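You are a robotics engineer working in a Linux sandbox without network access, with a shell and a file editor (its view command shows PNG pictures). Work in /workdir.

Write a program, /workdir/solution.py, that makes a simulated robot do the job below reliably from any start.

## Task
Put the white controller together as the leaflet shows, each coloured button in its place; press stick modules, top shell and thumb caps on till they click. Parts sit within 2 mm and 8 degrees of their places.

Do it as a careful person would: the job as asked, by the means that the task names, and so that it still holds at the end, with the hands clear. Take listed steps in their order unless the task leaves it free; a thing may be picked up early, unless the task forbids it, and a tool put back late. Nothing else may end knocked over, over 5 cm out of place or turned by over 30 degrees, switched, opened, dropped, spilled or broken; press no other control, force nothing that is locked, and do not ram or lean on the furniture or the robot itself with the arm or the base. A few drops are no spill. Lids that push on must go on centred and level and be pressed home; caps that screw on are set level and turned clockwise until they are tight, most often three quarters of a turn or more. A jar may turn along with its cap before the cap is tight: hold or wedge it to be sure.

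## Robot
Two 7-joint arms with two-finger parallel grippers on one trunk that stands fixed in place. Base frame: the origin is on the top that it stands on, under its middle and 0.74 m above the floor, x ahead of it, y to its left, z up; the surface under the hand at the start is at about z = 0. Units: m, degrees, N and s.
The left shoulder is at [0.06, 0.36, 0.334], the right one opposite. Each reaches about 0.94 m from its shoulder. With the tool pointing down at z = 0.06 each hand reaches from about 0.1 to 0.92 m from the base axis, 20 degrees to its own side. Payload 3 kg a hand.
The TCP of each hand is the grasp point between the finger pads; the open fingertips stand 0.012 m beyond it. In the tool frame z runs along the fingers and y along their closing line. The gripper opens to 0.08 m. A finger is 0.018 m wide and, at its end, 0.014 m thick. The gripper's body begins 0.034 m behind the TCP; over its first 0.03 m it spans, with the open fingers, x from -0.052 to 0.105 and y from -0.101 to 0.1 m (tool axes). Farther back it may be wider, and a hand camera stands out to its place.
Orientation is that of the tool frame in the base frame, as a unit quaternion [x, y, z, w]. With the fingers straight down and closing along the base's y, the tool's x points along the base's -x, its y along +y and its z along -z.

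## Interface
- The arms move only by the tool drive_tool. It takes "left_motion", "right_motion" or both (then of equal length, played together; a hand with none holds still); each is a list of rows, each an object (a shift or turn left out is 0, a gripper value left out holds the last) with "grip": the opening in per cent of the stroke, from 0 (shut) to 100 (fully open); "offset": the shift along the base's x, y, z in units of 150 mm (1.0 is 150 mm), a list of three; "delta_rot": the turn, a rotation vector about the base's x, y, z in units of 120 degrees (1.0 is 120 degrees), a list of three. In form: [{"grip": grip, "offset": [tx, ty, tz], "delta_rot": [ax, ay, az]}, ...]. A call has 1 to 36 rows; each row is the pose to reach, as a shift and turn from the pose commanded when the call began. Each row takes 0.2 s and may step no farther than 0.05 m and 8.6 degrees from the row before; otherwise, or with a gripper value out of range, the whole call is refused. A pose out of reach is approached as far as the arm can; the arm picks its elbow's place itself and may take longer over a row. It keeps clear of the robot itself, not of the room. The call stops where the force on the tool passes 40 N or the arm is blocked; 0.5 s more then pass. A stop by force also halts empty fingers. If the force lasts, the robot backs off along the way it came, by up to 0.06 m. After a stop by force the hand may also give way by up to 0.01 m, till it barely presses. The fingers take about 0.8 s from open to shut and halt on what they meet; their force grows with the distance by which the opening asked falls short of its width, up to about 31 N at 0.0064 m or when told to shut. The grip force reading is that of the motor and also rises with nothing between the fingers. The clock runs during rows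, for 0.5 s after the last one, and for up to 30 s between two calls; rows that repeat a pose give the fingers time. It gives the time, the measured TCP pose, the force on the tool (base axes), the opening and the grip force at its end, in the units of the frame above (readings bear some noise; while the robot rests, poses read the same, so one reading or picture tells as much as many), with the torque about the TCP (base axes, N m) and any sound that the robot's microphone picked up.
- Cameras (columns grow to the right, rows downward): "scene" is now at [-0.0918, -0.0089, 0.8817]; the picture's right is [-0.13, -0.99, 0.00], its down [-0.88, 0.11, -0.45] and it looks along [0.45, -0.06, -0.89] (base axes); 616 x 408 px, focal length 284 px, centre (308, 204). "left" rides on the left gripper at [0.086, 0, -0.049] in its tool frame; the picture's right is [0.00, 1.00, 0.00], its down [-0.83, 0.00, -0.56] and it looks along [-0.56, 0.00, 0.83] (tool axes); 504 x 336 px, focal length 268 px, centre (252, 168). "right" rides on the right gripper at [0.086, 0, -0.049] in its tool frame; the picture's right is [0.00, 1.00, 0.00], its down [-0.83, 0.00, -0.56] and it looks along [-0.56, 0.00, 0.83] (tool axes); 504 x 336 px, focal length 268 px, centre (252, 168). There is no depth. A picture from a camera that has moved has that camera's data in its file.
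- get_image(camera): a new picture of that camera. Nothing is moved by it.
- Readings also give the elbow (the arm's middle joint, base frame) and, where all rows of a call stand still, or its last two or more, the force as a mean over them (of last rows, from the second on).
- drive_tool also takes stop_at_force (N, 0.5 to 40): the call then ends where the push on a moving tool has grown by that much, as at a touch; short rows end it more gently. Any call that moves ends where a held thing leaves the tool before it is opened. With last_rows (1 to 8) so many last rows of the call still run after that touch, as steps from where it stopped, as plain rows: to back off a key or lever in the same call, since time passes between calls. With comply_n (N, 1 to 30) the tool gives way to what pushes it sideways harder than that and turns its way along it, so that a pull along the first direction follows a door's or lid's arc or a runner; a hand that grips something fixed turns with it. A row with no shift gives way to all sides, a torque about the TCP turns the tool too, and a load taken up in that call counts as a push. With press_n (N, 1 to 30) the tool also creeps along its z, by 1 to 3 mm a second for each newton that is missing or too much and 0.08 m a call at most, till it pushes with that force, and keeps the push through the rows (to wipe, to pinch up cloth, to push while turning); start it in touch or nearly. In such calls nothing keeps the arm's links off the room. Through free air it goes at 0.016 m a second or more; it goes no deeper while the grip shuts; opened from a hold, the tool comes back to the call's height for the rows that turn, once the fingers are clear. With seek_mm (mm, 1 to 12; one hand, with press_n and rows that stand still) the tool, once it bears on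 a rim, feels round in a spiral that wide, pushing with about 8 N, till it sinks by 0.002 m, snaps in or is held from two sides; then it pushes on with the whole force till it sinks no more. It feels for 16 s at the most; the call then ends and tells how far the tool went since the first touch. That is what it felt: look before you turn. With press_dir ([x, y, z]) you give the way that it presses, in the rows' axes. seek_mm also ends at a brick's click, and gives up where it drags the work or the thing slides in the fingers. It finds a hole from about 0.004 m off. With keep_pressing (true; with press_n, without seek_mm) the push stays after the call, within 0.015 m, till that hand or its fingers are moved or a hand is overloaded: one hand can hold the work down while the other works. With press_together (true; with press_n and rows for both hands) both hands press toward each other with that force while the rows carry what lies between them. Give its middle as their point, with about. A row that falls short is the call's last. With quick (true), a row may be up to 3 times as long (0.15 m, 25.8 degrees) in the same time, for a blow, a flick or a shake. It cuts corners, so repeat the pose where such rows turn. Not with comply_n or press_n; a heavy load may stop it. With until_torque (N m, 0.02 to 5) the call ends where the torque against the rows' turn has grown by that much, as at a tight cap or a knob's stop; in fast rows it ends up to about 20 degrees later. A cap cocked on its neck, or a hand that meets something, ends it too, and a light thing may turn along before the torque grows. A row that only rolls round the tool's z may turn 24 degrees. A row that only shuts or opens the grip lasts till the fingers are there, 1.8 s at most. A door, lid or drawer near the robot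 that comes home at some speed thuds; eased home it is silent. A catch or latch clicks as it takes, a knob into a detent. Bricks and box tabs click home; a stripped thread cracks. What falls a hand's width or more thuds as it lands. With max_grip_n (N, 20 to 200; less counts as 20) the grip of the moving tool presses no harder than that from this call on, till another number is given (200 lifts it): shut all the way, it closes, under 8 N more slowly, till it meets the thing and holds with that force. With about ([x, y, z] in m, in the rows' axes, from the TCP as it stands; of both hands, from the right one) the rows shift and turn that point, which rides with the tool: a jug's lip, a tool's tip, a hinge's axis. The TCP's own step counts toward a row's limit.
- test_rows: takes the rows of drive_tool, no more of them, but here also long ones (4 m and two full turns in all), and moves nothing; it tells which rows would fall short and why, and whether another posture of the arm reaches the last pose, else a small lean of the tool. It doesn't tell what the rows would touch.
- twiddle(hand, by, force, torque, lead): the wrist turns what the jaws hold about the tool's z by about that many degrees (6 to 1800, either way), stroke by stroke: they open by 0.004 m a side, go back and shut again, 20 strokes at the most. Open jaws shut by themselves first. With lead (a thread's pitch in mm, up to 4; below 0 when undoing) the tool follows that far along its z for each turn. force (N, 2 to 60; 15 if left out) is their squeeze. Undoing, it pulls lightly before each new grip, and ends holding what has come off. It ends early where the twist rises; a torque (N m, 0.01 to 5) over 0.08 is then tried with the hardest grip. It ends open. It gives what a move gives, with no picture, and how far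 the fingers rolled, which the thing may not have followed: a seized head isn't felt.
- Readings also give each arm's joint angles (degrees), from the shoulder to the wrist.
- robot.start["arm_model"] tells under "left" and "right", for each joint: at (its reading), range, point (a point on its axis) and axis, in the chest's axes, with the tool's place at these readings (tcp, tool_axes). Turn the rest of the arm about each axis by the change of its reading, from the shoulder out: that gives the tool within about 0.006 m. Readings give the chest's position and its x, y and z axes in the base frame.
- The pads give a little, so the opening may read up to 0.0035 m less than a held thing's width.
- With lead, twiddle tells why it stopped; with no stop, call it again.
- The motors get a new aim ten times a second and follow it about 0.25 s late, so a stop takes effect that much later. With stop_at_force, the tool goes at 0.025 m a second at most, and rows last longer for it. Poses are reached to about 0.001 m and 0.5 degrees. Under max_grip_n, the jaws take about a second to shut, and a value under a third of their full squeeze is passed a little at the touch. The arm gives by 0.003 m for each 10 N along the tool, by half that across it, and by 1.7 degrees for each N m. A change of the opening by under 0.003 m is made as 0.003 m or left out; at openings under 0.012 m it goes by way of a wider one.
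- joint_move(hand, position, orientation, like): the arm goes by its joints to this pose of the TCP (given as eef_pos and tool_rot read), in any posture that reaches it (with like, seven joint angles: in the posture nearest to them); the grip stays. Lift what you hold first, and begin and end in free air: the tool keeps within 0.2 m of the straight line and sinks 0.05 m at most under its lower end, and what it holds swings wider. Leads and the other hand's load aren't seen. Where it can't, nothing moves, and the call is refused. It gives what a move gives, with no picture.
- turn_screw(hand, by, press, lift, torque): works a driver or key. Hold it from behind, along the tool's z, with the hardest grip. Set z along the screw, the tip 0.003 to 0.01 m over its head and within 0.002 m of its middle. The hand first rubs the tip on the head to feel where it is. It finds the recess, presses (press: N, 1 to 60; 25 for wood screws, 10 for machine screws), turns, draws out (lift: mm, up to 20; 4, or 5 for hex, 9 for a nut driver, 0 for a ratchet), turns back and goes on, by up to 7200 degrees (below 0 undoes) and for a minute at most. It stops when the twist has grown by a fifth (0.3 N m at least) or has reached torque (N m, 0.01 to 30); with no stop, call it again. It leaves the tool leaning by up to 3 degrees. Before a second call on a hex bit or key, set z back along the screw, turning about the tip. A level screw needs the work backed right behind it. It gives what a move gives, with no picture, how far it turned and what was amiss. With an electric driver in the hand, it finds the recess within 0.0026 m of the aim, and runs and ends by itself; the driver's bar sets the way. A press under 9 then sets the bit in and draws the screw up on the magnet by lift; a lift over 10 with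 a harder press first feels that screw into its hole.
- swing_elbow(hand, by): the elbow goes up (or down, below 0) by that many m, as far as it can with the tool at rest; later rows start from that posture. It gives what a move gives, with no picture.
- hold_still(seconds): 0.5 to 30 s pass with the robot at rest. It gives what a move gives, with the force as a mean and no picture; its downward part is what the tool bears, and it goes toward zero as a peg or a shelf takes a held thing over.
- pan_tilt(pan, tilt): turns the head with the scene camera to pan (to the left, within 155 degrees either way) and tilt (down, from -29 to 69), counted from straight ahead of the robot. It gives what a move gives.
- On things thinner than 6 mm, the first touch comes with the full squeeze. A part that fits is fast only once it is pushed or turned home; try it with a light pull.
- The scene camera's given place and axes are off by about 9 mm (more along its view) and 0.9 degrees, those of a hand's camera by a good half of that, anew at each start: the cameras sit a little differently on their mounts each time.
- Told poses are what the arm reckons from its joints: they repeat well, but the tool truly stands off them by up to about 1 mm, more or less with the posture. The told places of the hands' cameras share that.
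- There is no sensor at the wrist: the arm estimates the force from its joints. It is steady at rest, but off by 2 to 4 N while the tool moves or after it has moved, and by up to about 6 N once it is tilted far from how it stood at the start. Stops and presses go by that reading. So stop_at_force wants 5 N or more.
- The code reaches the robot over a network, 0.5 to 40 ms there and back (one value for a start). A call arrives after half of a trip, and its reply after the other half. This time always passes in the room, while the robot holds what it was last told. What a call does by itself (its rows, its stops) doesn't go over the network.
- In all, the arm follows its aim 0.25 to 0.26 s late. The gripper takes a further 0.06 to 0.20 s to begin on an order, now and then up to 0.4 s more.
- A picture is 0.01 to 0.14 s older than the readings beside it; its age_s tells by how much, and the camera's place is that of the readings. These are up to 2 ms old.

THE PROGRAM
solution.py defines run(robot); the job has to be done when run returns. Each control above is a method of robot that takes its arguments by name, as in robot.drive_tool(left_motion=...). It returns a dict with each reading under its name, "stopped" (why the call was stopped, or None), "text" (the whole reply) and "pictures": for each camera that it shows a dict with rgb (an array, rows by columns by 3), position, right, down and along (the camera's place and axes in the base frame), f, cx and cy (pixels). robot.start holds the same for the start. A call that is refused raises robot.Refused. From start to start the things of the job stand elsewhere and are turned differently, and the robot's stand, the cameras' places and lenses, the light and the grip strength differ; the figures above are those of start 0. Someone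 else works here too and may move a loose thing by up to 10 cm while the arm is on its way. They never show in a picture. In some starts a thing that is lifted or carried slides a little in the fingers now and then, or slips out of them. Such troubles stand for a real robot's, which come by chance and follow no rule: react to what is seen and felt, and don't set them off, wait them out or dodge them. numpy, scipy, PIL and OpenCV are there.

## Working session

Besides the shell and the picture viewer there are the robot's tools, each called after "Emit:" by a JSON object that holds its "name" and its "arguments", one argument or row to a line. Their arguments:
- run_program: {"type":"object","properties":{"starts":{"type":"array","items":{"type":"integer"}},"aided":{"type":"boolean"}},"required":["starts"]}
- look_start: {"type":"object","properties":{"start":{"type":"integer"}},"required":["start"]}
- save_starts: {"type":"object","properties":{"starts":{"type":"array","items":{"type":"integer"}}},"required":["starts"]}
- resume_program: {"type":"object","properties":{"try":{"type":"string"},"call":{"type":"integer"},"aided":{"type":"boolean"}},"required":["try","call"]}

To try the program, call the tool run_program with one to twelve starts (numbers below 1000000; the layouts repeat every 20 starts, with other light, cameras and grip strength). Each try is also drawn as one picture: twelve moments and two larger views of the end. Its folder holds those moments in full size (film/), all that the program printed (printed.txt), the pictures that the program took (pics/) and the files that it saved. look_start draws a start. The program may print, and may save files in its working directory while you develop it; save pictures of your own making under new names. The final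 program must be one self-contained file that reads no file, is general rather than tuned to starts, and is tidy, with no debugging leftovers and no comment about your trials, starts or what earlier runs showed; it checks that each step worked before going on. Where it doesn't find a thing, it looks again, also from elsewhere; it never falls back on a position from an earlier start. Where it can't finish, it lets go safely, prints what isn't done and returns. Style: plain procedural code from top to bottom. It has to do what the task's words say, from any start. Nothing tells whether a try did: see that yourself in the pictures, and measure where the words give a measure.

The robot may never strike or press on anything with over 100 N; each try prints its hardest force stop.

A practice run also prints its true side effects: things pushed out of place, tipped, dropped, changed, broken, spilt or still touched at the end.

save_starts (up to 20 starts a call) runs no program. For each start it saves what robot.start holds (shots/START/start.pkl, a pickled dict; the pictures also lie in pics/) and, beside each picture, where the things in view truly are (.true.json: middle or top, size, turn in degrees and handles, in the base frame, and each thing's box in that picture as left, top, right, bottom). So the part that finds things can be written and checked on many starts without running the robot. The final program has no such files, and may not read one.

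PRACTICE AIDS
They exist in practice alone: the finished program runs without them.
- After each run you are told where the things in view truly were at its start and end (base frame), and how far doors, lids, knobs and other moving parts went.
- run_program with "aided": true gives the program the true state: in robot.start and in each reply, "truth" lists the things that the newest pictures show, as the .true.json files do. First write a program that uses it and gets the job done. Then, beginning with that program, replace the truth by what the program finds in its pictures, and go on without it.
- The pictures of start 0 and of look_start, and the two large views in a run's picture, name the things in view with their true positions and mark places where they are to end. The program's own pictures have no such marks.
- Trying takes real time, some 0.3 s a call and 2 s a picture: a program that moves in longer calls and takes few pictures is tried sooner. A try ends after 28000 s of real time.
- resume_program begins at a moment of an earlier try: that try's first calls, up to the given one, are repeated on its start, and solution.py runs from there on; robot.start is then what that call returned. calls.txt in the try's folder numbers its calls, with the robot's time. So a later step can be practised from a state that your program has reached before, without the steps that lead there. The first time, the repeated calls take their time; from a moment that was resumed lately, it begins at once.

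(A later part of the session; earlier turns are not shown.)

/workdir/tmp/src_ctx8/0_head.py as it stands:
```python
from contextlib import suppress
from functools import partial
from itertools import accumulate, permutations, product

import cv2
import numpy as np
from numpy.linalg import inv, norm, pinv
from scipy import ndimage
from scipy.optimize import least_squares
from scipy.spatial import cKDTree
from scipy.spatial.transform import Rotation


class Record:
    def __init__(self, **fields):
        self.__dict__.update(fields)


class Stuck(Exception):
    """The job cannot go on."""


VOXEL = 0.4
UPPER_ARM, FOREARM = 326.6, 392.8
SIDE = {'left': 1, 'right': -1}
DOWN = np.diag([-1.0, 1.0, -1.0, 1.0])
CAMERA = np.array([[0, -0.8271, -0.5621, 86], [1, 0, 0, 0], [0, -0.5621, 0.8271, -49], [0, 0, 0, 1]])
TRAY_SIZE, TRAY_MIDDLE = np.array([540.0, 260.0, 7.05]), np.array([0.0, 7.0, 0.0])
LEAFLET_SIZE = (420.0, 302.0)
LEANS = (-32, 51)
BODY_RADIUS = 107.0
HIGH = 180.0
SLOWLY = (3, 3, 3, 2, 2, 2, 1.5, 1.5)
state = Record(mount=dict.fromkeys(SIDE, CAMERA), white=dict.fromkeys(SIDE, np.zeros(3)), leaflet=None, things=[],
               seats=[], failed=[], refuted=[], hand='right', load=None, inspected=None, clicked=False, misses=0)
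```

```bash
cd /workdir && python audit.py 031 2>&1 | tail -80
```

```text
031_start43 snaps 5 surveys 1 | 
      moto(1,-0 z22 y1 t0) moto(0,-0 z22 y1 t0) 12
031_start44 snaps 5 surveys 1 | cap:touch2
      moto(-0,1 z22 y1 t0) moto(0,1 z22 y1 t0) 12
031_start45 snaps 5 surveys 3 | direction pad:SLID; cap:SLID
      moto(-0,1 z22 y1 t0) moto(-0,1 z22 y-1 t0) 13
031_start46 snaps 5 surveys 2 | module:BUMP #279; module:LOST; direction pad:SLID
      moto(-0,1 z22 y1 t0) moto(-0,-0 z22 y0 t0) 13
031_start47 snaps 5 surveys 1 | cap:touch2
      moto(1,1 z22 y0 t0) moto(0,1 z22 y0 t0) 12
031_start50 snaps 5 surveys 3 | purple button:SLID; orange button:seen  0.03
      moto(-0,1 z22 y0 t0) moto(-0,1 z22 y0 t0) 13
031_start53 snaps 5 surveys 1 | motor:seek [ 1.88 0.99 -0.1 ]
      moto(1,-0 z22 y-4 t0) moto(-1,-1 z22 y5 t0) yell(-0,-2 z33 y0 t0) 13
031_start55 snaps 5 surveys 2 | motor:seek [-0.91 -1.46 0.1 ]; direction pad:seek [ 0.86 -1.66 -0.55]; cap:SLID
      moto(1,-0 z22 y1 t0) moto(0,1 z22 y1 t0) 13
031_start56 snaps 5 surveys 2 | motor:seen  0.29; motor:GRASP FAILED
      moto(-0,1 z22 y-1 t0) moto(-1,1 z22 y0 t0) 13
031_start57 snaps 5 surveys 1 | purple button:SLID; purple button:SLID
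      moto(1,-0 z22 y0 t0) moto(-1,1 z22 y0 t0) 12
031_start58 snaps 5 surveys 14 | battery:BUMP #80; battery:LOST; battery:NO PLAN; battery:NO PLAN; battery:NO PLAN; battery:NO PLAN; battery:seek [-0.68 0.18 0.1 ]; motor:seen  0.10; motor:BUMP #380; motor:LOST; board:swing refused; board:BUMP #451; board:seen  0.37; module:NO PLAN; module:NO PLAN; module:NO PLAN; module:NO PLAN; module:NO PLAN; module:NO PLAN; orange button:swing refused
      moto(-0,1 z22 y2 t0) moto(-1,1 z22 y1 t0) 12
031_start59 snaps 5 surveys 2 | teal button:swing refused; yellow button:SLID
      moto(-0,-0 z22 y0 t0) moto(-1,-0 z22 y0 t0) 12
```

```bash
cd /workdir; wc -l src/*.py; ls
```

```text
   35 src/0_head.py
  134 src/a_geom.py
   26 src/b_models.py
   36 src/b_parts.py
  168 src/c_fit.py
  206 src/d_arm.py
  292 src/e_see.py
  282 src/f_plan.py
  523 src/g_act.py
  102 src/h_job.py
 1804 total
audit.py
ba.py
bg.py
cal.pkl
cal0.npy
dev.py
drops.py
ed.py
elb.py
exp
gaps.py
gw.py
lg.sh
lib0.py
lib1.py
m1.py
m2.py
m3.py
mk.sh
mount008.npy
mount009.npy
pics
q.py
rec.py
resume.py
rg.sh
runs
shots
solution.py
src
start0
sweep.py
t0.py
t1.py
t10.py
t11.py
t12.py
t13.py
t14.py
t15.py
t16.py
t17.py
t18.py
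t19.py
t2.py
t20.py
t21.py
t22.py
t23.py
t24.py
t25.py
t26.py
t27.py
t28.py
t29.py
t3.py
t30.py
t31.py
t32.py
t33.py
t34.py
t35.py
t36.py
t37.py
t38.py
t39.py
t4.py
t5.py
t6.py
t7.py
t8.py
t9.py
tmp
tools.py
v.py
```

```bash
cd /workdir && cat src/0_head.py src/a_geom.py src/b_models.py src/b_parts.py src/d_arm.py
```

```text
from contextlib import suppress
from functools import partial
from itertools import accumulate, permutations, product, takewhile

import cv2
import numpy as np
from numpy.linalg import inv, norm, pinv
from scipy import ndimage
from scipy.optimize import least_squares
from scipy.spatial import cKDTree
from scipy.spatial.transform import Rotation


class Record:
    def __init__(self, **fields):
        self.__dict__.update(fields)


class Stuck(Exception):
    """The job cannot go on."""


VOXEL = 0.4
UPPER_ARM, FOREARM, WRIST = 326.6, 392.8, 207.0
SIDE = {'left': 1, 'right': -1}
DOWN = np.diag([-1.0, 1.0, -1.0, 1.0])
CAMERA = np.array([[0, -0.8271, -0.5621, 86], [1, 0, 0, 0], [0, -0.5621, 0.8271, -49], [0, 0, 0, 1]])
TRAY_SIZE, TRAY_MIDDLE = np.array([540.0, 260.0, 7.05]), np.array([0.0, 7.0, 0.0])
LEAFLET_SIZE = (420.0, 302.0)
LEANS = (-32, 51)
BODY_RADIUS = 107.0
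HIGH = 180.0
SLOWLY = (3, 3, 3, 2, 2, 2, 1.5, 1.5)
state = Record(mount=dict.fromkeys(SIDE, CAMERA), white=dict.fromkeys(SIDE, np.zeros(3)), leaflet=None, things=[],
               seats=[], failed=[], refuted=[], hand='right', load=None, inspected=None, clicked=False, misses=0)
# ---------------------------------------------------------------- geometry

def frame(position=(0, 0, 0), rotvec=(0, 0, 0)):
    """A 4 x 4 pose from a shift (mm) and a rotation vector (degrees)."""
    pose = np.eye(4)
    pose[:3, :3] = cv2.Rodrigues(np.radians(np.asarray(rotvec, float)))[0]
    pose[:3, 3] = position
    return pose


def flat(x, y, z=0.0, yaw=0.0):
    return frame((x, y, z), (0, 0, yaw))


def apply(pose, points):
    return np.asarray(points, float) @ pose[:3, :3].T + pose[:3, 3]


def rotvec_of(pose):
    return Rotation.from_matrix(pose[:3, :3]).as_rotvec(degrees=True)


def yaw_of(pose):
    return np.degrees(np.arctan2(pose[1, 0] - pose[0, 1], pose[0, 0] + pose[1, 1]))


def tilt_of(pose):
    return np.degrees(np.arccos(np.clip(pose[2, 2], -1, 1)))


def heading(vector):
    return np.degrees(np.arctan2(vector[1], vector[0]))


def wrap(angle, period=360.0):
    return (angle + period / 2) % period - period / 2


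def unit(vectors):
    return vectors / np.maximum(norm(vectors, axis=-1, keepdims=True), 1e-9)


def nudged(pose, change, pivot=(0, 0, 0)):
    """The pose shifted by change[:3] and turned by change[3:6] about one of its own points, in the outer axes."""
    centre = apply(pose, pivot)
    return frame(centre + change[:3], change[3:6]) @ frame(-centre) @ pose


# ---------------------------------------------------------------- shapes of the parts

def rounded(corners):
    """The outline through corners (x, y, radius), listed anticlockwise."""
    corners = np.array(corners, float)
    points = []
    for before, (x, y, radius), after in zip(np.roll(corners, 1, 0), corners, np.roll(corners, -1, 0)):
        into, out = unit(np.array([x, y]) - before[:2]), unit(after[:2] - [x, y])
        bend = wrap(heading(out) - heading(into))
        inward = np.sign(bend) * np.array([-into[1], into[0]])
        centre = [x, y] - into * radius * np.tan(np.radians(abs(bend)) / 2) + inward * radius
        for share in np.linspace(0, 1, int(abs(bend) / 10) + 2 if radius else 1):
            angle = np.radians(heading(-inward) + share * bend)
            points.append(centre + radius * np.array([np.cos(angle), np.sin(angle)]))
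    points = np.array(points)
    return points[norm(points - np.roll(points, 1, 0), axis=1) > 0.02]


def circle(radius, x=0.0, y=0.0):
    angles = np.linspace(0, 2 * np.pi, 40, endpoint=False)
    return np.c_[x + radius * np.cos(angles), y + radius * np.sin(angles)]


def box(width, depth, x=0.0, y=0.0, yaw=0.0, radius=0.0):
    points = rounded([(i * width / 2, j * depth / 2, radius) for i, j in ((1, -1), (1, 1), (-1, 1), (-1, -1))])
    return points @ flat(0, 0, 0, yaw)[:2, :2].T + [x, y]


def cross(reach, half, x=0.0):
    arm = np.array([[reach, -half], [reach, half], [half, half]])
    return np.vstack([arm @ flat(0, 0, 0, yaw)[:2, :2].T for yaw in (0, 90, 180, 270)]) + [x, 4 if x else 0]


def inset(outline, by):
    along = unit(unit(np.roll(outline, -1, 0) - outline) + unit(outline - np.roll(outline, 1, 0)))
    return outline + by * np.c_[-along[:, 1], along[:, 0]]


def ribs(x, y, span, length, low, high, yaw=0.0):
    """The four ribs of a square socket, their middles span apart."""
    return [(box(1.5, length, *apply(flat(x, y, 0, yaw + side), (span / 2, 0, 0))[:2], yaw + side), low, high)
            for side in (0, 90, 180, 270)]


def edge_samples(solid, spacing):
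    """Rows of point, tangent, the normals of the two faces that meet there, and whether they meet sharply."""
    outline, low, high, rise, bevel = (*solid, 0.0, 0.0)[:5]
    sides = unit(np.roll(outline, -1, 0) - outline) @ [[0, -1, 0], [1, 0, 0]]
    up = np.tile([0.0, 0.0, 1.0], (len(outline), 1))
    slopes = unit(sides * rise + up * bevel)
    rims = [(outline, low, sides, -up), (inset(outline, bevel), high, slopes if rise else sides, up)]
    rows = []
    for rim, z, first, second in rims + ([(outline, high - rise, sides, slopes)] if rise else []):
        loop = np.c_[np.vstack([rim, rim[:1]]), np.full(len(rim) + 1, z)]
        lengths = np.r_[0, np.cumsum(norm(np.diff(loop, axis=0), axis=1))]
        for s in np.arange(spacing / 2, lengths[-1], spacing):
            k = np.searchsorted(lengths, s) - 1
            tangent = unit(loop[k + 1] - loop[k])
            rows.append(np.r_[loop[k] + tangent * (s - lengths[k]), tangent, first[k], second[k], first[k] @ second[k] < 0.8])
    for corner, side, before in zip(outline, sides, np.roll(sides, 1, 0)):
        for z in np.arange(low + 0.9, high - rise - 0.5, spacing) if high - low > 2.5 else ():
            rows.append(np.r_[corner, z, 0, 0, 1, side, before, side @ before < 0.8])
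    return np.array(rows)


def build(solids, spacing=1.0):
    """Edge samples, a voxel grid, points inside and sparse points on the outside of a part made of prisms: (outline, low,
    high), and for a bevelled top also the bevel's height and width. Clockwise outlines are holes."""
    rows = np.vstack([edge_samples(solid, spacing) for solid in solids])
    least, most = rows[:, :3].min(0), rows[:, :3].max(0)
    grid = np.zeros(((most - least + 2) / VOXEL).astype(int)[::-1], np.uint8)
    for solid in solids:
        outline, low, high, rise, bevel = (*solid, 0.0, 0.0)[:5]
        filled = cv2.contourArea(outline.astype(np.float32), True) > 0
        for z, layer in zip(least[2] - 1 + VOXEL * np.arange(len(grid)), grid):
            if low - VOXEL / 2 <= z <= high + VOXEL / 2:
                cut = inset(outline, np.interp(z, [high - rise, high], [0, bevel])) if rise else outline
                cv2.fillPoly(layer, [np.round((cut - least[:2] + 1) / VOXEL * 16).astype(np.int32)], int(filled), shift=4)
    grid = ndimage.binary_erosion(grid)
    cells = np.argwhere(grid)[:, ::-1]
    tops = np.argwhere(grid[:-1, ::10, ::10] & ~grid[1:, ::10, ::10])[:, ::-1] * [10, 10, 1] * VOXEL + least - 1
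    corners = rows[np.unique(np.round(rows[:, :3] / 2), axis=0, return_index=True)[1], :3]
    return Record(points=rows[:, :3], tangents=rows[:, 3:6], first=rows[:, 6:9], second=rows[:, 9:12], sharp=rows[:, 12] > 0,
                  grid=grid, corner=least - 1, inside=np.random.default_rng(0).choice(cells, 80) * VOXEL + least - 1,
                  sparse=np.vstack([corners, tops]), middle=(least + most) / 2, size=most - least,
                  radius=norm((most - least)[:2]) / 2)
def make_shapes():
    half = [(35.6, -29, 8), (45.0, -77.3, 18.95), (82.3, -70.0, 18.95), (70, -6.5, 20), (70, 29, 17)]
    outline = rounded(half + [(-x, y, radius) for x, y, radius in half[::-1]])
    lower = [(outline, 0, 12.6), (inset(outline, 2.4)[::-1], 2.9, 12.6)]
    for x in (-58.5, 58.5):
        lower += [(circle(12.6, x, -48), 2.9, 8.5), (circle(10.5, x, -48)[::-1], 2.9, 8.5, 0.8, 0.7)]
    lower += [(circle(3.5, x, y), 2.9, 13.7) for x, y in ((-54, 9), (54, 9), (-31.8, -18), (31.8, -18))]
    lower += [(circle(3.9, x, 20), 2.9, 13.7) for x in (-30, 24)] + [(circle(1.5, x, 20), 13.7, 19.5) for x in (-30, 24)]
    lower += [(box(32, 1.4, 0, y), 2.9, 6.2) for y in (-19.3, 13.3)] + [(box(1.4, 21, x, -3), 2.9, 6.2) for x in (-24.6, 24.6)]
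    lower += [(box(14, 2, 0, -25.3), 9.3, 16.6)] + [(box(12, 2, x, 25.2), 9.3, 16.6) for x in (-44, 44)] + [(box(2, 12, x, 3), 9.3, 16.6) for x in (-66.1, 66.1)]
    top = [(outline, 0, 18.3), (cross(12.8, 4.7, -42)[::-1], 15.7, 18.3)] + [(circle(7.9, x, -13)[::-1], 15.7, 18.3) for x in (-15, 15)]
    top += [(circle(5.5, x, y)[::-1], 15.7, 18.3) for x, y in ((29.5, 4), (54.5, 4), (42, 16.5), (42, -8.5))]
    board = [(box(126.3, 46.3, 0, 0.22, radius=10), 1.3, 3.6)] + [(circle(2.1, x, 20)[::-1], 1.3, 3.6) for x in (-30, 24)]
    board += ribs(-42, 4, 24.6, 15, 3.6, 6.1) + ribs(-15, -13, 18.3, 11, 3.6, 5.6) + ribs(15, -13, 18.3, 11, 3.6, 5.6) + ribs(42, 4, 35.4, 14, 3.6, 6.1, 45)
    board += [(box(11, 11, -3, 11), 3.6, 4.2), (box(9, 6, -3, 20), 3.6, 4.6), (box(60, 20), 0, 1.3)]
    weight = np.vstack([(-1.6, -7.9), circle(8.05)[np.r_[-10:11]], (-1.6, 7.9)])
    motor = [(circle(10), 0, 18, 0.7, 0.7), (circle(10.02), 10.5, 14.2), (weight, 19, 23.8)]
    module = [(box(16, 16), 0, 11.5), (box(9, 16.1), 3, 10), (box(16.1, 9), 3, 10), (box(12, 12), 11.5, 12), (circle(3.4), 12, 15.5), (circle(2.0), 15.5, 22)]
    pad = [(box(32.7, 32.7, yaw=45, radius=7.4), 0, 2)]
    for x, y in ((12.5, 0), (0, 12.5), (-12.5, 0), (0, -12.5)):
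        pad += [(circle(7.2, x, y), 2, 6.3), (circle(5.0, x, y)[::-1], 2, 6.3, 0.8, 0.7)]
    return {'lower shell': build(lower, 2.0), 'top shell': build(top, 2.0), 'board': build(board, 1.5),
            'battery': build([(box(46, 30, radius=0.5), 0, 8)]), 'motor': build(motor), 'motor mark': build([(weight, 23.4, 23.8)], 0.5), 'module': build(module, 0.7),
            'direction pad': build([(box(22.2, 22.2, radius=1.5), 0, 2.5), (cross(12, 4), 2.5, 18.5)]), 'button pad': build(pad),
            'button': build([(circle(4.5), 0, 17, 2.0, 1.0)], 0.7),
            'cap': build([(circle(6), 0, 10), (circle(9.5), 10, 14.4, 1.5, 1.4)], 0.7)}
def make_kinds():
    """The kinds of part. colours: see colours_of; period: the turn that leaves the part alike; tilts: those at which
    it can rest; grips: direction, width and place along the fingers' face, and spare ones that serve only for moving
    it; patch: half width, foot and top of the face that the fingers press on; tips and offsets: where the fingertips
    may be when it is put in; entry: the height from which it engages; seeks: whether it may be rubbed on its seat's
    rim to find the way in; mark: the piece of a round part that shows its turn."""
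    def kind(name, colours, period, tilts=(0,), grips=(), patch=None, tips=(), offsets=(0,), entry=0.0, clicks=False,
             spare=()):
        return Record(name=name, shape=shapes['button' if name.endswith(' button') else name], period=period,
                      colours=np.reshape(colours, (-1, 3)), tilts=tilts, grips=grips, patch=patch, tips=tips,
                      offsets=offsets, entry=entry, clicks=clicks, spare=spare, mark=shapes.get(name + ' mark'),
                      seeks=name not in ('top shell', 'cap') and not name.endswith(' button'))

    def square(width, depth=None):
        return [(turn, depth if depth and turn % 180 else width, 0) for turn in range(0, 360, 90)]

    def all_round(width):
        return [(turn, width, 0) for turn in range(0, 360, 15)]

    shapes = make_shapes()
    hues = {'teal': (-0.65, -0.72, 0), 'yellow': (-0.45, 0.25, -1.24), 'purple': (-0.55, 0.31, 0.63), 'orange': (-0.6, 0.61, -0.7)}
    kinds = [
        kind('lower shell', (-0.9, 0, 0), 360),
        kind('top shell', (0.3, 0.04, -0.07), 360, (0,), square(58)[1::2], (6, 0, 18), (6,), (0, 14, -14), 8, True),
        kind('board', (-0.6, -0.6, -0.34), 360, (0,), square(46.3)[1::2], (6, 1.3, 3.6), (0.9,), (20, -20, 26, -26), 6.5),
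        kind('battery', (-0.3, -0.4, 0.42), 180, (0,), square(46, 30), (15, 0, 8), (4,), (0, 4, -4), 3.5),
        kind('motor', [(-0.25, 0.2, -0.45), (-0.2, 0.15, -0.25), (-0.1, 0.15, -0.1)], 360, (0, 90, 180),
             all_round(20), (0, 0, 18), (11,), (0, 3, -3), 6),
        kind('module', [(-0.05, 0.01, -0.08), (-0.1, -0.12, -0.15)], 90, (0, 90), square(16), (8, 0, 11.5), (3.5, 6), (0, 3, -3), 3, True),
        kind('direction pad', (-0.8, 0.02, 0), 90, (0, 90, 180), square(24), (4, 2.5, 18.5), (6, 10), (0, 3, -3), 3),
        kind('button pad', (0.15, 0.02, -0.07), 90, (0, 180), square(39.4), (0, 0, 6.3), (1.8, 3), (0, 3, -3), 3,
             spare=[(turn, 32.1, place) for turn in range(45, 360, 90) for place in (-8.84, 8.84)]),
        kind('cap', (-1.25, 0.03, -0.02), 15, (0, 71, 180), all_round(19), (0, 9, 13), (6, 8.5), (0, 2, -2), 7, True)]
    kinds += [kind(hue + ' button', colour, 15, (0, 90, 180), all_round(9), (0, 0, 15), (7, 10),
                   (0, 3.5, -3.5), 5) for hue, colour in hues.items()]
    return {kind.name: kind for kind in kinds}
# ---------------------------------------------------------------- moving the arms

def tool_at(position, yaw, lean=0.0):
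    """A tool pose with the fingers down. At yaw 0 the camera is on the robot's side; lean raises the camera."""
    return frame(position, (0, 0, yaw)) @ frame(rotvec=(0, lean, 0)) @ DOWN


def tool_pose(hand):
    pose = frame(1000 * np.array(state.reading[hand + '_eef_pos']))
    pose[:3, :3] = Rotation.from_quat(state.reading[hand + '_tool_rot']).as_matrix()
    return pose


def shoulder(hand):
    return np.array([60.0, 360.0 * SIDE[hand], 334.0])


def easy_yaw(hand, position):
    """The yaw at which the wrist is in the middle of its range."""
    return heading(position - shoulder(hand)) - 45 * SIDE[hand]


def joints_for(hand, tool):
    """The places of the wrist and the elbow and the seven joint angles at this pose, with the elbow straight up."""
    rolls = np.radians(np.arange(-209, 120, 3.0))[:, None]
    axis, side = tool[:3, 2], SIDE[hand]
    outward = -np.cos(rolls) * tool[:3, 0] - side * np.sin(rolls) * tool[:3, 1]
    wrist = tool[:3, 3] - WRIST * axis - 88 * outward
    span = wrist - shoulder(hand)
    length, radial = norm(span, axis=1), unit(span * [1, 1, 0])
    at_wrist = np.arccos(np.clip((FOREARM ** 2 + length ** 2 - UPPER_ARM ** 2) / (2 * FOREARM * length), -1, 1))
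    slope = (np.arccos(span[:, 2] / length) + at_wrist + np.radians(12.1))[:, None]
    forearm = np.sin(slope) * radial + np.cos(slope) * [0, 0, 1]
    hinge, across = np.cross(outward, axis), np.cross([0, 0, 1], radial)
    twist = np.degrees(np.arctan2((np.cross(across, hinge) * forearm).sum(1), (hinge * across).sum(1)))
    k = np.argmin(600 * abs((hinge * forearm).sum(1)) + abs(twist))
    at_elbow = np.arccos(np.clip((FOREARM ** 2 + UPPER_ARM ** 2 - length[k] ** 2) / (2 * FOREARM * UPPER_ARM), -1, 1))
    bend = 206.8 - np.degrees(at_elbow)
    lift = np.degrees(slope[k, 0]) - bend
    fold = np.degrees(np.arctan2(forearm[k] @ outward[k], forearm[k] @ axis))
    elbow = shoulder(hand) + radial[k] * UPPER_ARM * np.sin(np.radians(lift + 14.6))
    angles = [-side * heading(span[k]), lift, 0, bend, -side * twist[k], fold, np.degrees(rolls[k, 0])]
    return wrist[k], elbow, np.array(angles)


def arm_at(hand, angles):
    """The tool's pose, and the joints' axes and a point on each, at these joint angles."""
    model, pose, axes, points = state.arms[hand], frame((0, 0, shoulder(hand)[2])), [], []
    for turn, axis, point in zip(angles - model['at'], np.array(model['axis']), 1000 * np.array(model['point'])):
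        axes.append(pose[:3, :3] @ axis)
        points.append(apply(pose, point))
        pose = pose @ frame(point, axis * turn) @ frame(-point)
    tool = frame(1000 * np.array(model['tcp']))
    tool[:3, :3] = np.transpose(model['tool_axes'])
    return pose @ tool, np.array(axes), np.array(points)


def follow(hand, angles, pose):
    """The joint angles with which the arm gets from these to a pose near by: it changes them as little as it can."""
    for _ in range(2):
        tool, axes, points = arm_at(hand, angles)
        slopes = np.c_[np.cross(axes, tool[:3, 3] - points) / 1000, axes].T
        angles = angles + pinv(slopes) @ np.r_[np.degrees(pose - tool)[:3, 3] / 1000, rotvec_of(pose @ inv(tool))]
    return angles


def joint_angles(hand):
    return np.array(state.reading[hand + '_joint angles'])


def postures_along(hand, angles, poses):
    return list(accumulate(poses, partial(follow, hand), initial=angles))[1:]


def leeway(hand, angles):
    """How far the arm is from the ends of its joints (in degrees) and from the head's mast, the table's ends and the
    wall on the right (in steps of 3 mm)."""
    low, high = np.transpose(state.arms[hand]['range'])
    tool, _, (*_, elbow, wrist, _, _) = arm_at(hand, angles)
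    lengths = [norm(wrist[:2]) - 100, norm(apply(tool, (0, 0, -WRIST))[:2]) - 80, elbow[1] - shoulder('right')[1] + 45,
               490 - abs(apply(inv(state.base), wrist)[0])]
    return min(*(angles - low), *(high - angles), angles[3] - 25, min(lengths) / 3)


def tool_numbers(hand, pose):
    """Position, lean (as a rotation vector, after the yaw) and yaw, the yaw counted the way the wrist can turn."""
    axis = np.cross([0, 0, -1.0], pose[:3, 2])
    lean = unit(axis) * np.degrees(np.arctan2(norm(axis), -pose[2, 2]))
    middle = easy_yaw(hand, pose[:3, 3])
    yaw = middle + wrap(yaw_of(frame(rotvec=-lean) @ pose @ DOWN) - middle)
    return np.r_[pose[:3, 3], apply(flat(0, 0, 0, -yaw), lean), yaw]


def way_between(hand, start, goal, step=45.0):
    first = tool_numbers(hand, start)
    change = tool_numbers(hand, goal) - first
    rows = int(np.ceil(max(norm(change[:3]) / step, norm(change[3:]) / 7.5, 0.1)))
    stations = first + np.outer(np.arange(1, rows + 1) / rows, change)
    return [flat(*numbers[:3], numbers[6]) @ frame(rotvec=numbers[3:6]) @ DOWN for numbers in stations]


def rows_for(hand, poses, grip=None):
    aim = state.aim[hand]
    rows = [{'offset': list((pose[:3, 3] - aim[:3, 3]) / 150), 'delta_rot': list(rotvec_of(pose @ inv(aim)) / 120)}
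            for pose in poses]
    return [dict(row, grip=float(np.clip(grip / 0.8, 0, 100))) for row in rows] if grip is not None else rows


def got_there(hand, goal, reading):
    """Take in the reading after a move. True if the tool is at the goal."""
    state.reading = reading
    state.clicked |= 'snap' in (reading.get('heard') or '')
    say(hand, '', goal)  #dev
    miss = inv(goal) @ tool_pose(hand)
    there = not reading.get('stopped') and norm(miss[:3, 3]) < 5 and norm(rotvec_of(miss)) < 3
    state.aim[hand] = goal if there else tool_pose(hand)
    return there


def drive(hand, poses, grip=None, **options):
    """Play the poses, with the jaws going to grip (mm), but stop short of the arm's limits, where it would swing its
    elbow out. True if the tool got to the last one."""
    for start in range(0, len(poses), 22):
        part = poses[start:start + 22]
        now, *ahead = (leeway(hand, angles) for angles in postures_along(hand, joint_angles(hand), [state.aim[hand]] + part))
        count = len(list(takewhile(lambda spare: spare > min(1.5, now - 0.3), ahead)))
        state.robot.what = 'drive %s' % (options or '')  #dev
        if count < len(part): log('  GUARD', count, len(part), now, ahead[count], postures_along(hand, joint_angles(hand), part)[count])  #dev
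        if count:
            reading = state.robot.drive_tool(**{hand + '_motion': rows_for(hand, part[:count], grip)}, **options)
        if not count or not got_there(hand, part[count - 1], reading) or count < len(part):
            return False
    return True


def swing(hand, goal):
    """Go to the goal by the joints, which also sets the elbow straight up. True if the tool got there."""
    angles, turn = joints_for(hand, goal)[2], Rotation.from_matrix(goal[:3, :3]).as_quat()
    if leeway(hand, angles) > 0:
        with suppress(state.robot.Refused):
            state.robot.what = 'swing'  #dev
            reading = state.robot.joint_move(hand=hand, position=list(goal[:3, 3] / 1000), orientation=list(turn),
                                             like=list(angles))
            return got_there(hand, goal, reading)
    log('  swing refused', leeway(hand, angles))  #dev
    return False


def move(hand, *goals, grip=None, step=45.0, rest=0, **options):
    poses = [state.aim[hand]]
    for goal in goals:
        poses += way_between(hand, poses[-1], goal, step)
    return drive(hand, poses[1:] + poses[-1:] * rest, grip, **options)


def shift(hand, x=0.0, y=0.0, z=0.0, **options):
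    return move(hand, frame((x, y, z)) @ state.aim[hand], **options)


def opening(hand):
    return 1000 * state.reading[hand + '_finger_gap']


def hand_blocks(gap):
    """The hand as blocks (least corner, most corner) in the tool's frame; the first six are the fingers."""
    half = gap / 2
    finger = [((-9, half, -7), (9, half + 14, 12)), ((-10, half + 4, -18), (10, half + 21, -7)),
              ((-10.5, half + 4, -45), (10.5, half + 27, -18))]
    body = [((-22, -101, -110), (22, 101, -34)), ((-52, -18, -80), (-22, 18, -44)), ((-55, -55, -260), (55, 55, -110)),
            ((22, -16, -85), (78, 16, -36)), ((78, -22, -95), (105, 22, -55))]
    return np.array(finger + [((x0, -y1, z0), (x1, -y0, z1)) for (x0, y0, z0), (x1, y1, z1) in finger] + body)


def corners_of(blocks):
    return blocks[..., list(product((0, 1), repeat=3)), [0, 1, 2]].reshape(-1, 3)


def make_view(picture, camera):
    """A picture made ready for fitting. A hand camera's place is reckoned from the tool's reading."""
    told = frame(1000 * np.array(picture['position']))
    told[:3, :3] = Rotation.from_matrix(np.array([picture['right'], picture['down'], picture['along']]).T).as_matrix()
    tones = cv2.GaussianBlur(np.sqrt(picture['rgb'].astype(np.float32) + 4), (0, 0), 0.7)
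    grain = np.median(norm(tones[1:-1, 2:] - tones[1:-1, :-2], axis=2)) / 2
    view = Record(camera=camera, told=told, focal=picture['f'], rgb=picture['rgb'], tones=tones, fields={},
                           centre=np.array([picture['cx'], picture['cy']]) - 0.5, noise=2.5 * grain + 0.03)
    covered = np.pad(np.zeros(np.subtract(tones.shape[:2], 2), np.uint8), 1, constant_values=1)
    if camera in SIDE:
        view.told = told @ inv(CAMERA)
        view.told[:3, 3] = tool_pose(camera)[:3, 3]
        for block in hand_blocks(opening(camera))[:6]:
            pixels = project(view, apply(inv(state.mount[camera]), corners_of(block)))
            cv2.fillConvexPoly(covered, cv2.convexHull(pixels.round().astype(np.int32)), 1)
    view.free = 1.0 - cv2.dilate(covered, np.ones((5, 5), np.uint8)).astype(np.float32)
    return view


def photo(camera):
    return make_view(state.robot.get_image(camera=camera)['pictures'][camera], camera)


def viewing_pose(target, yaw, lean, distance, lowest=50.0):
    """The tool pose whose camera has the target in the middle of its picture."""
    pose = tool_at((0, 0, 0), yaw, lean)
    sight, lens = (pose @ CAMERA)[:3, 2:].T
    position = np.asarray(target, float) - lens - sight * distance
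    return frame(position + sight * max(lowest - position[2], 0) / sight[2]) @ pose
```

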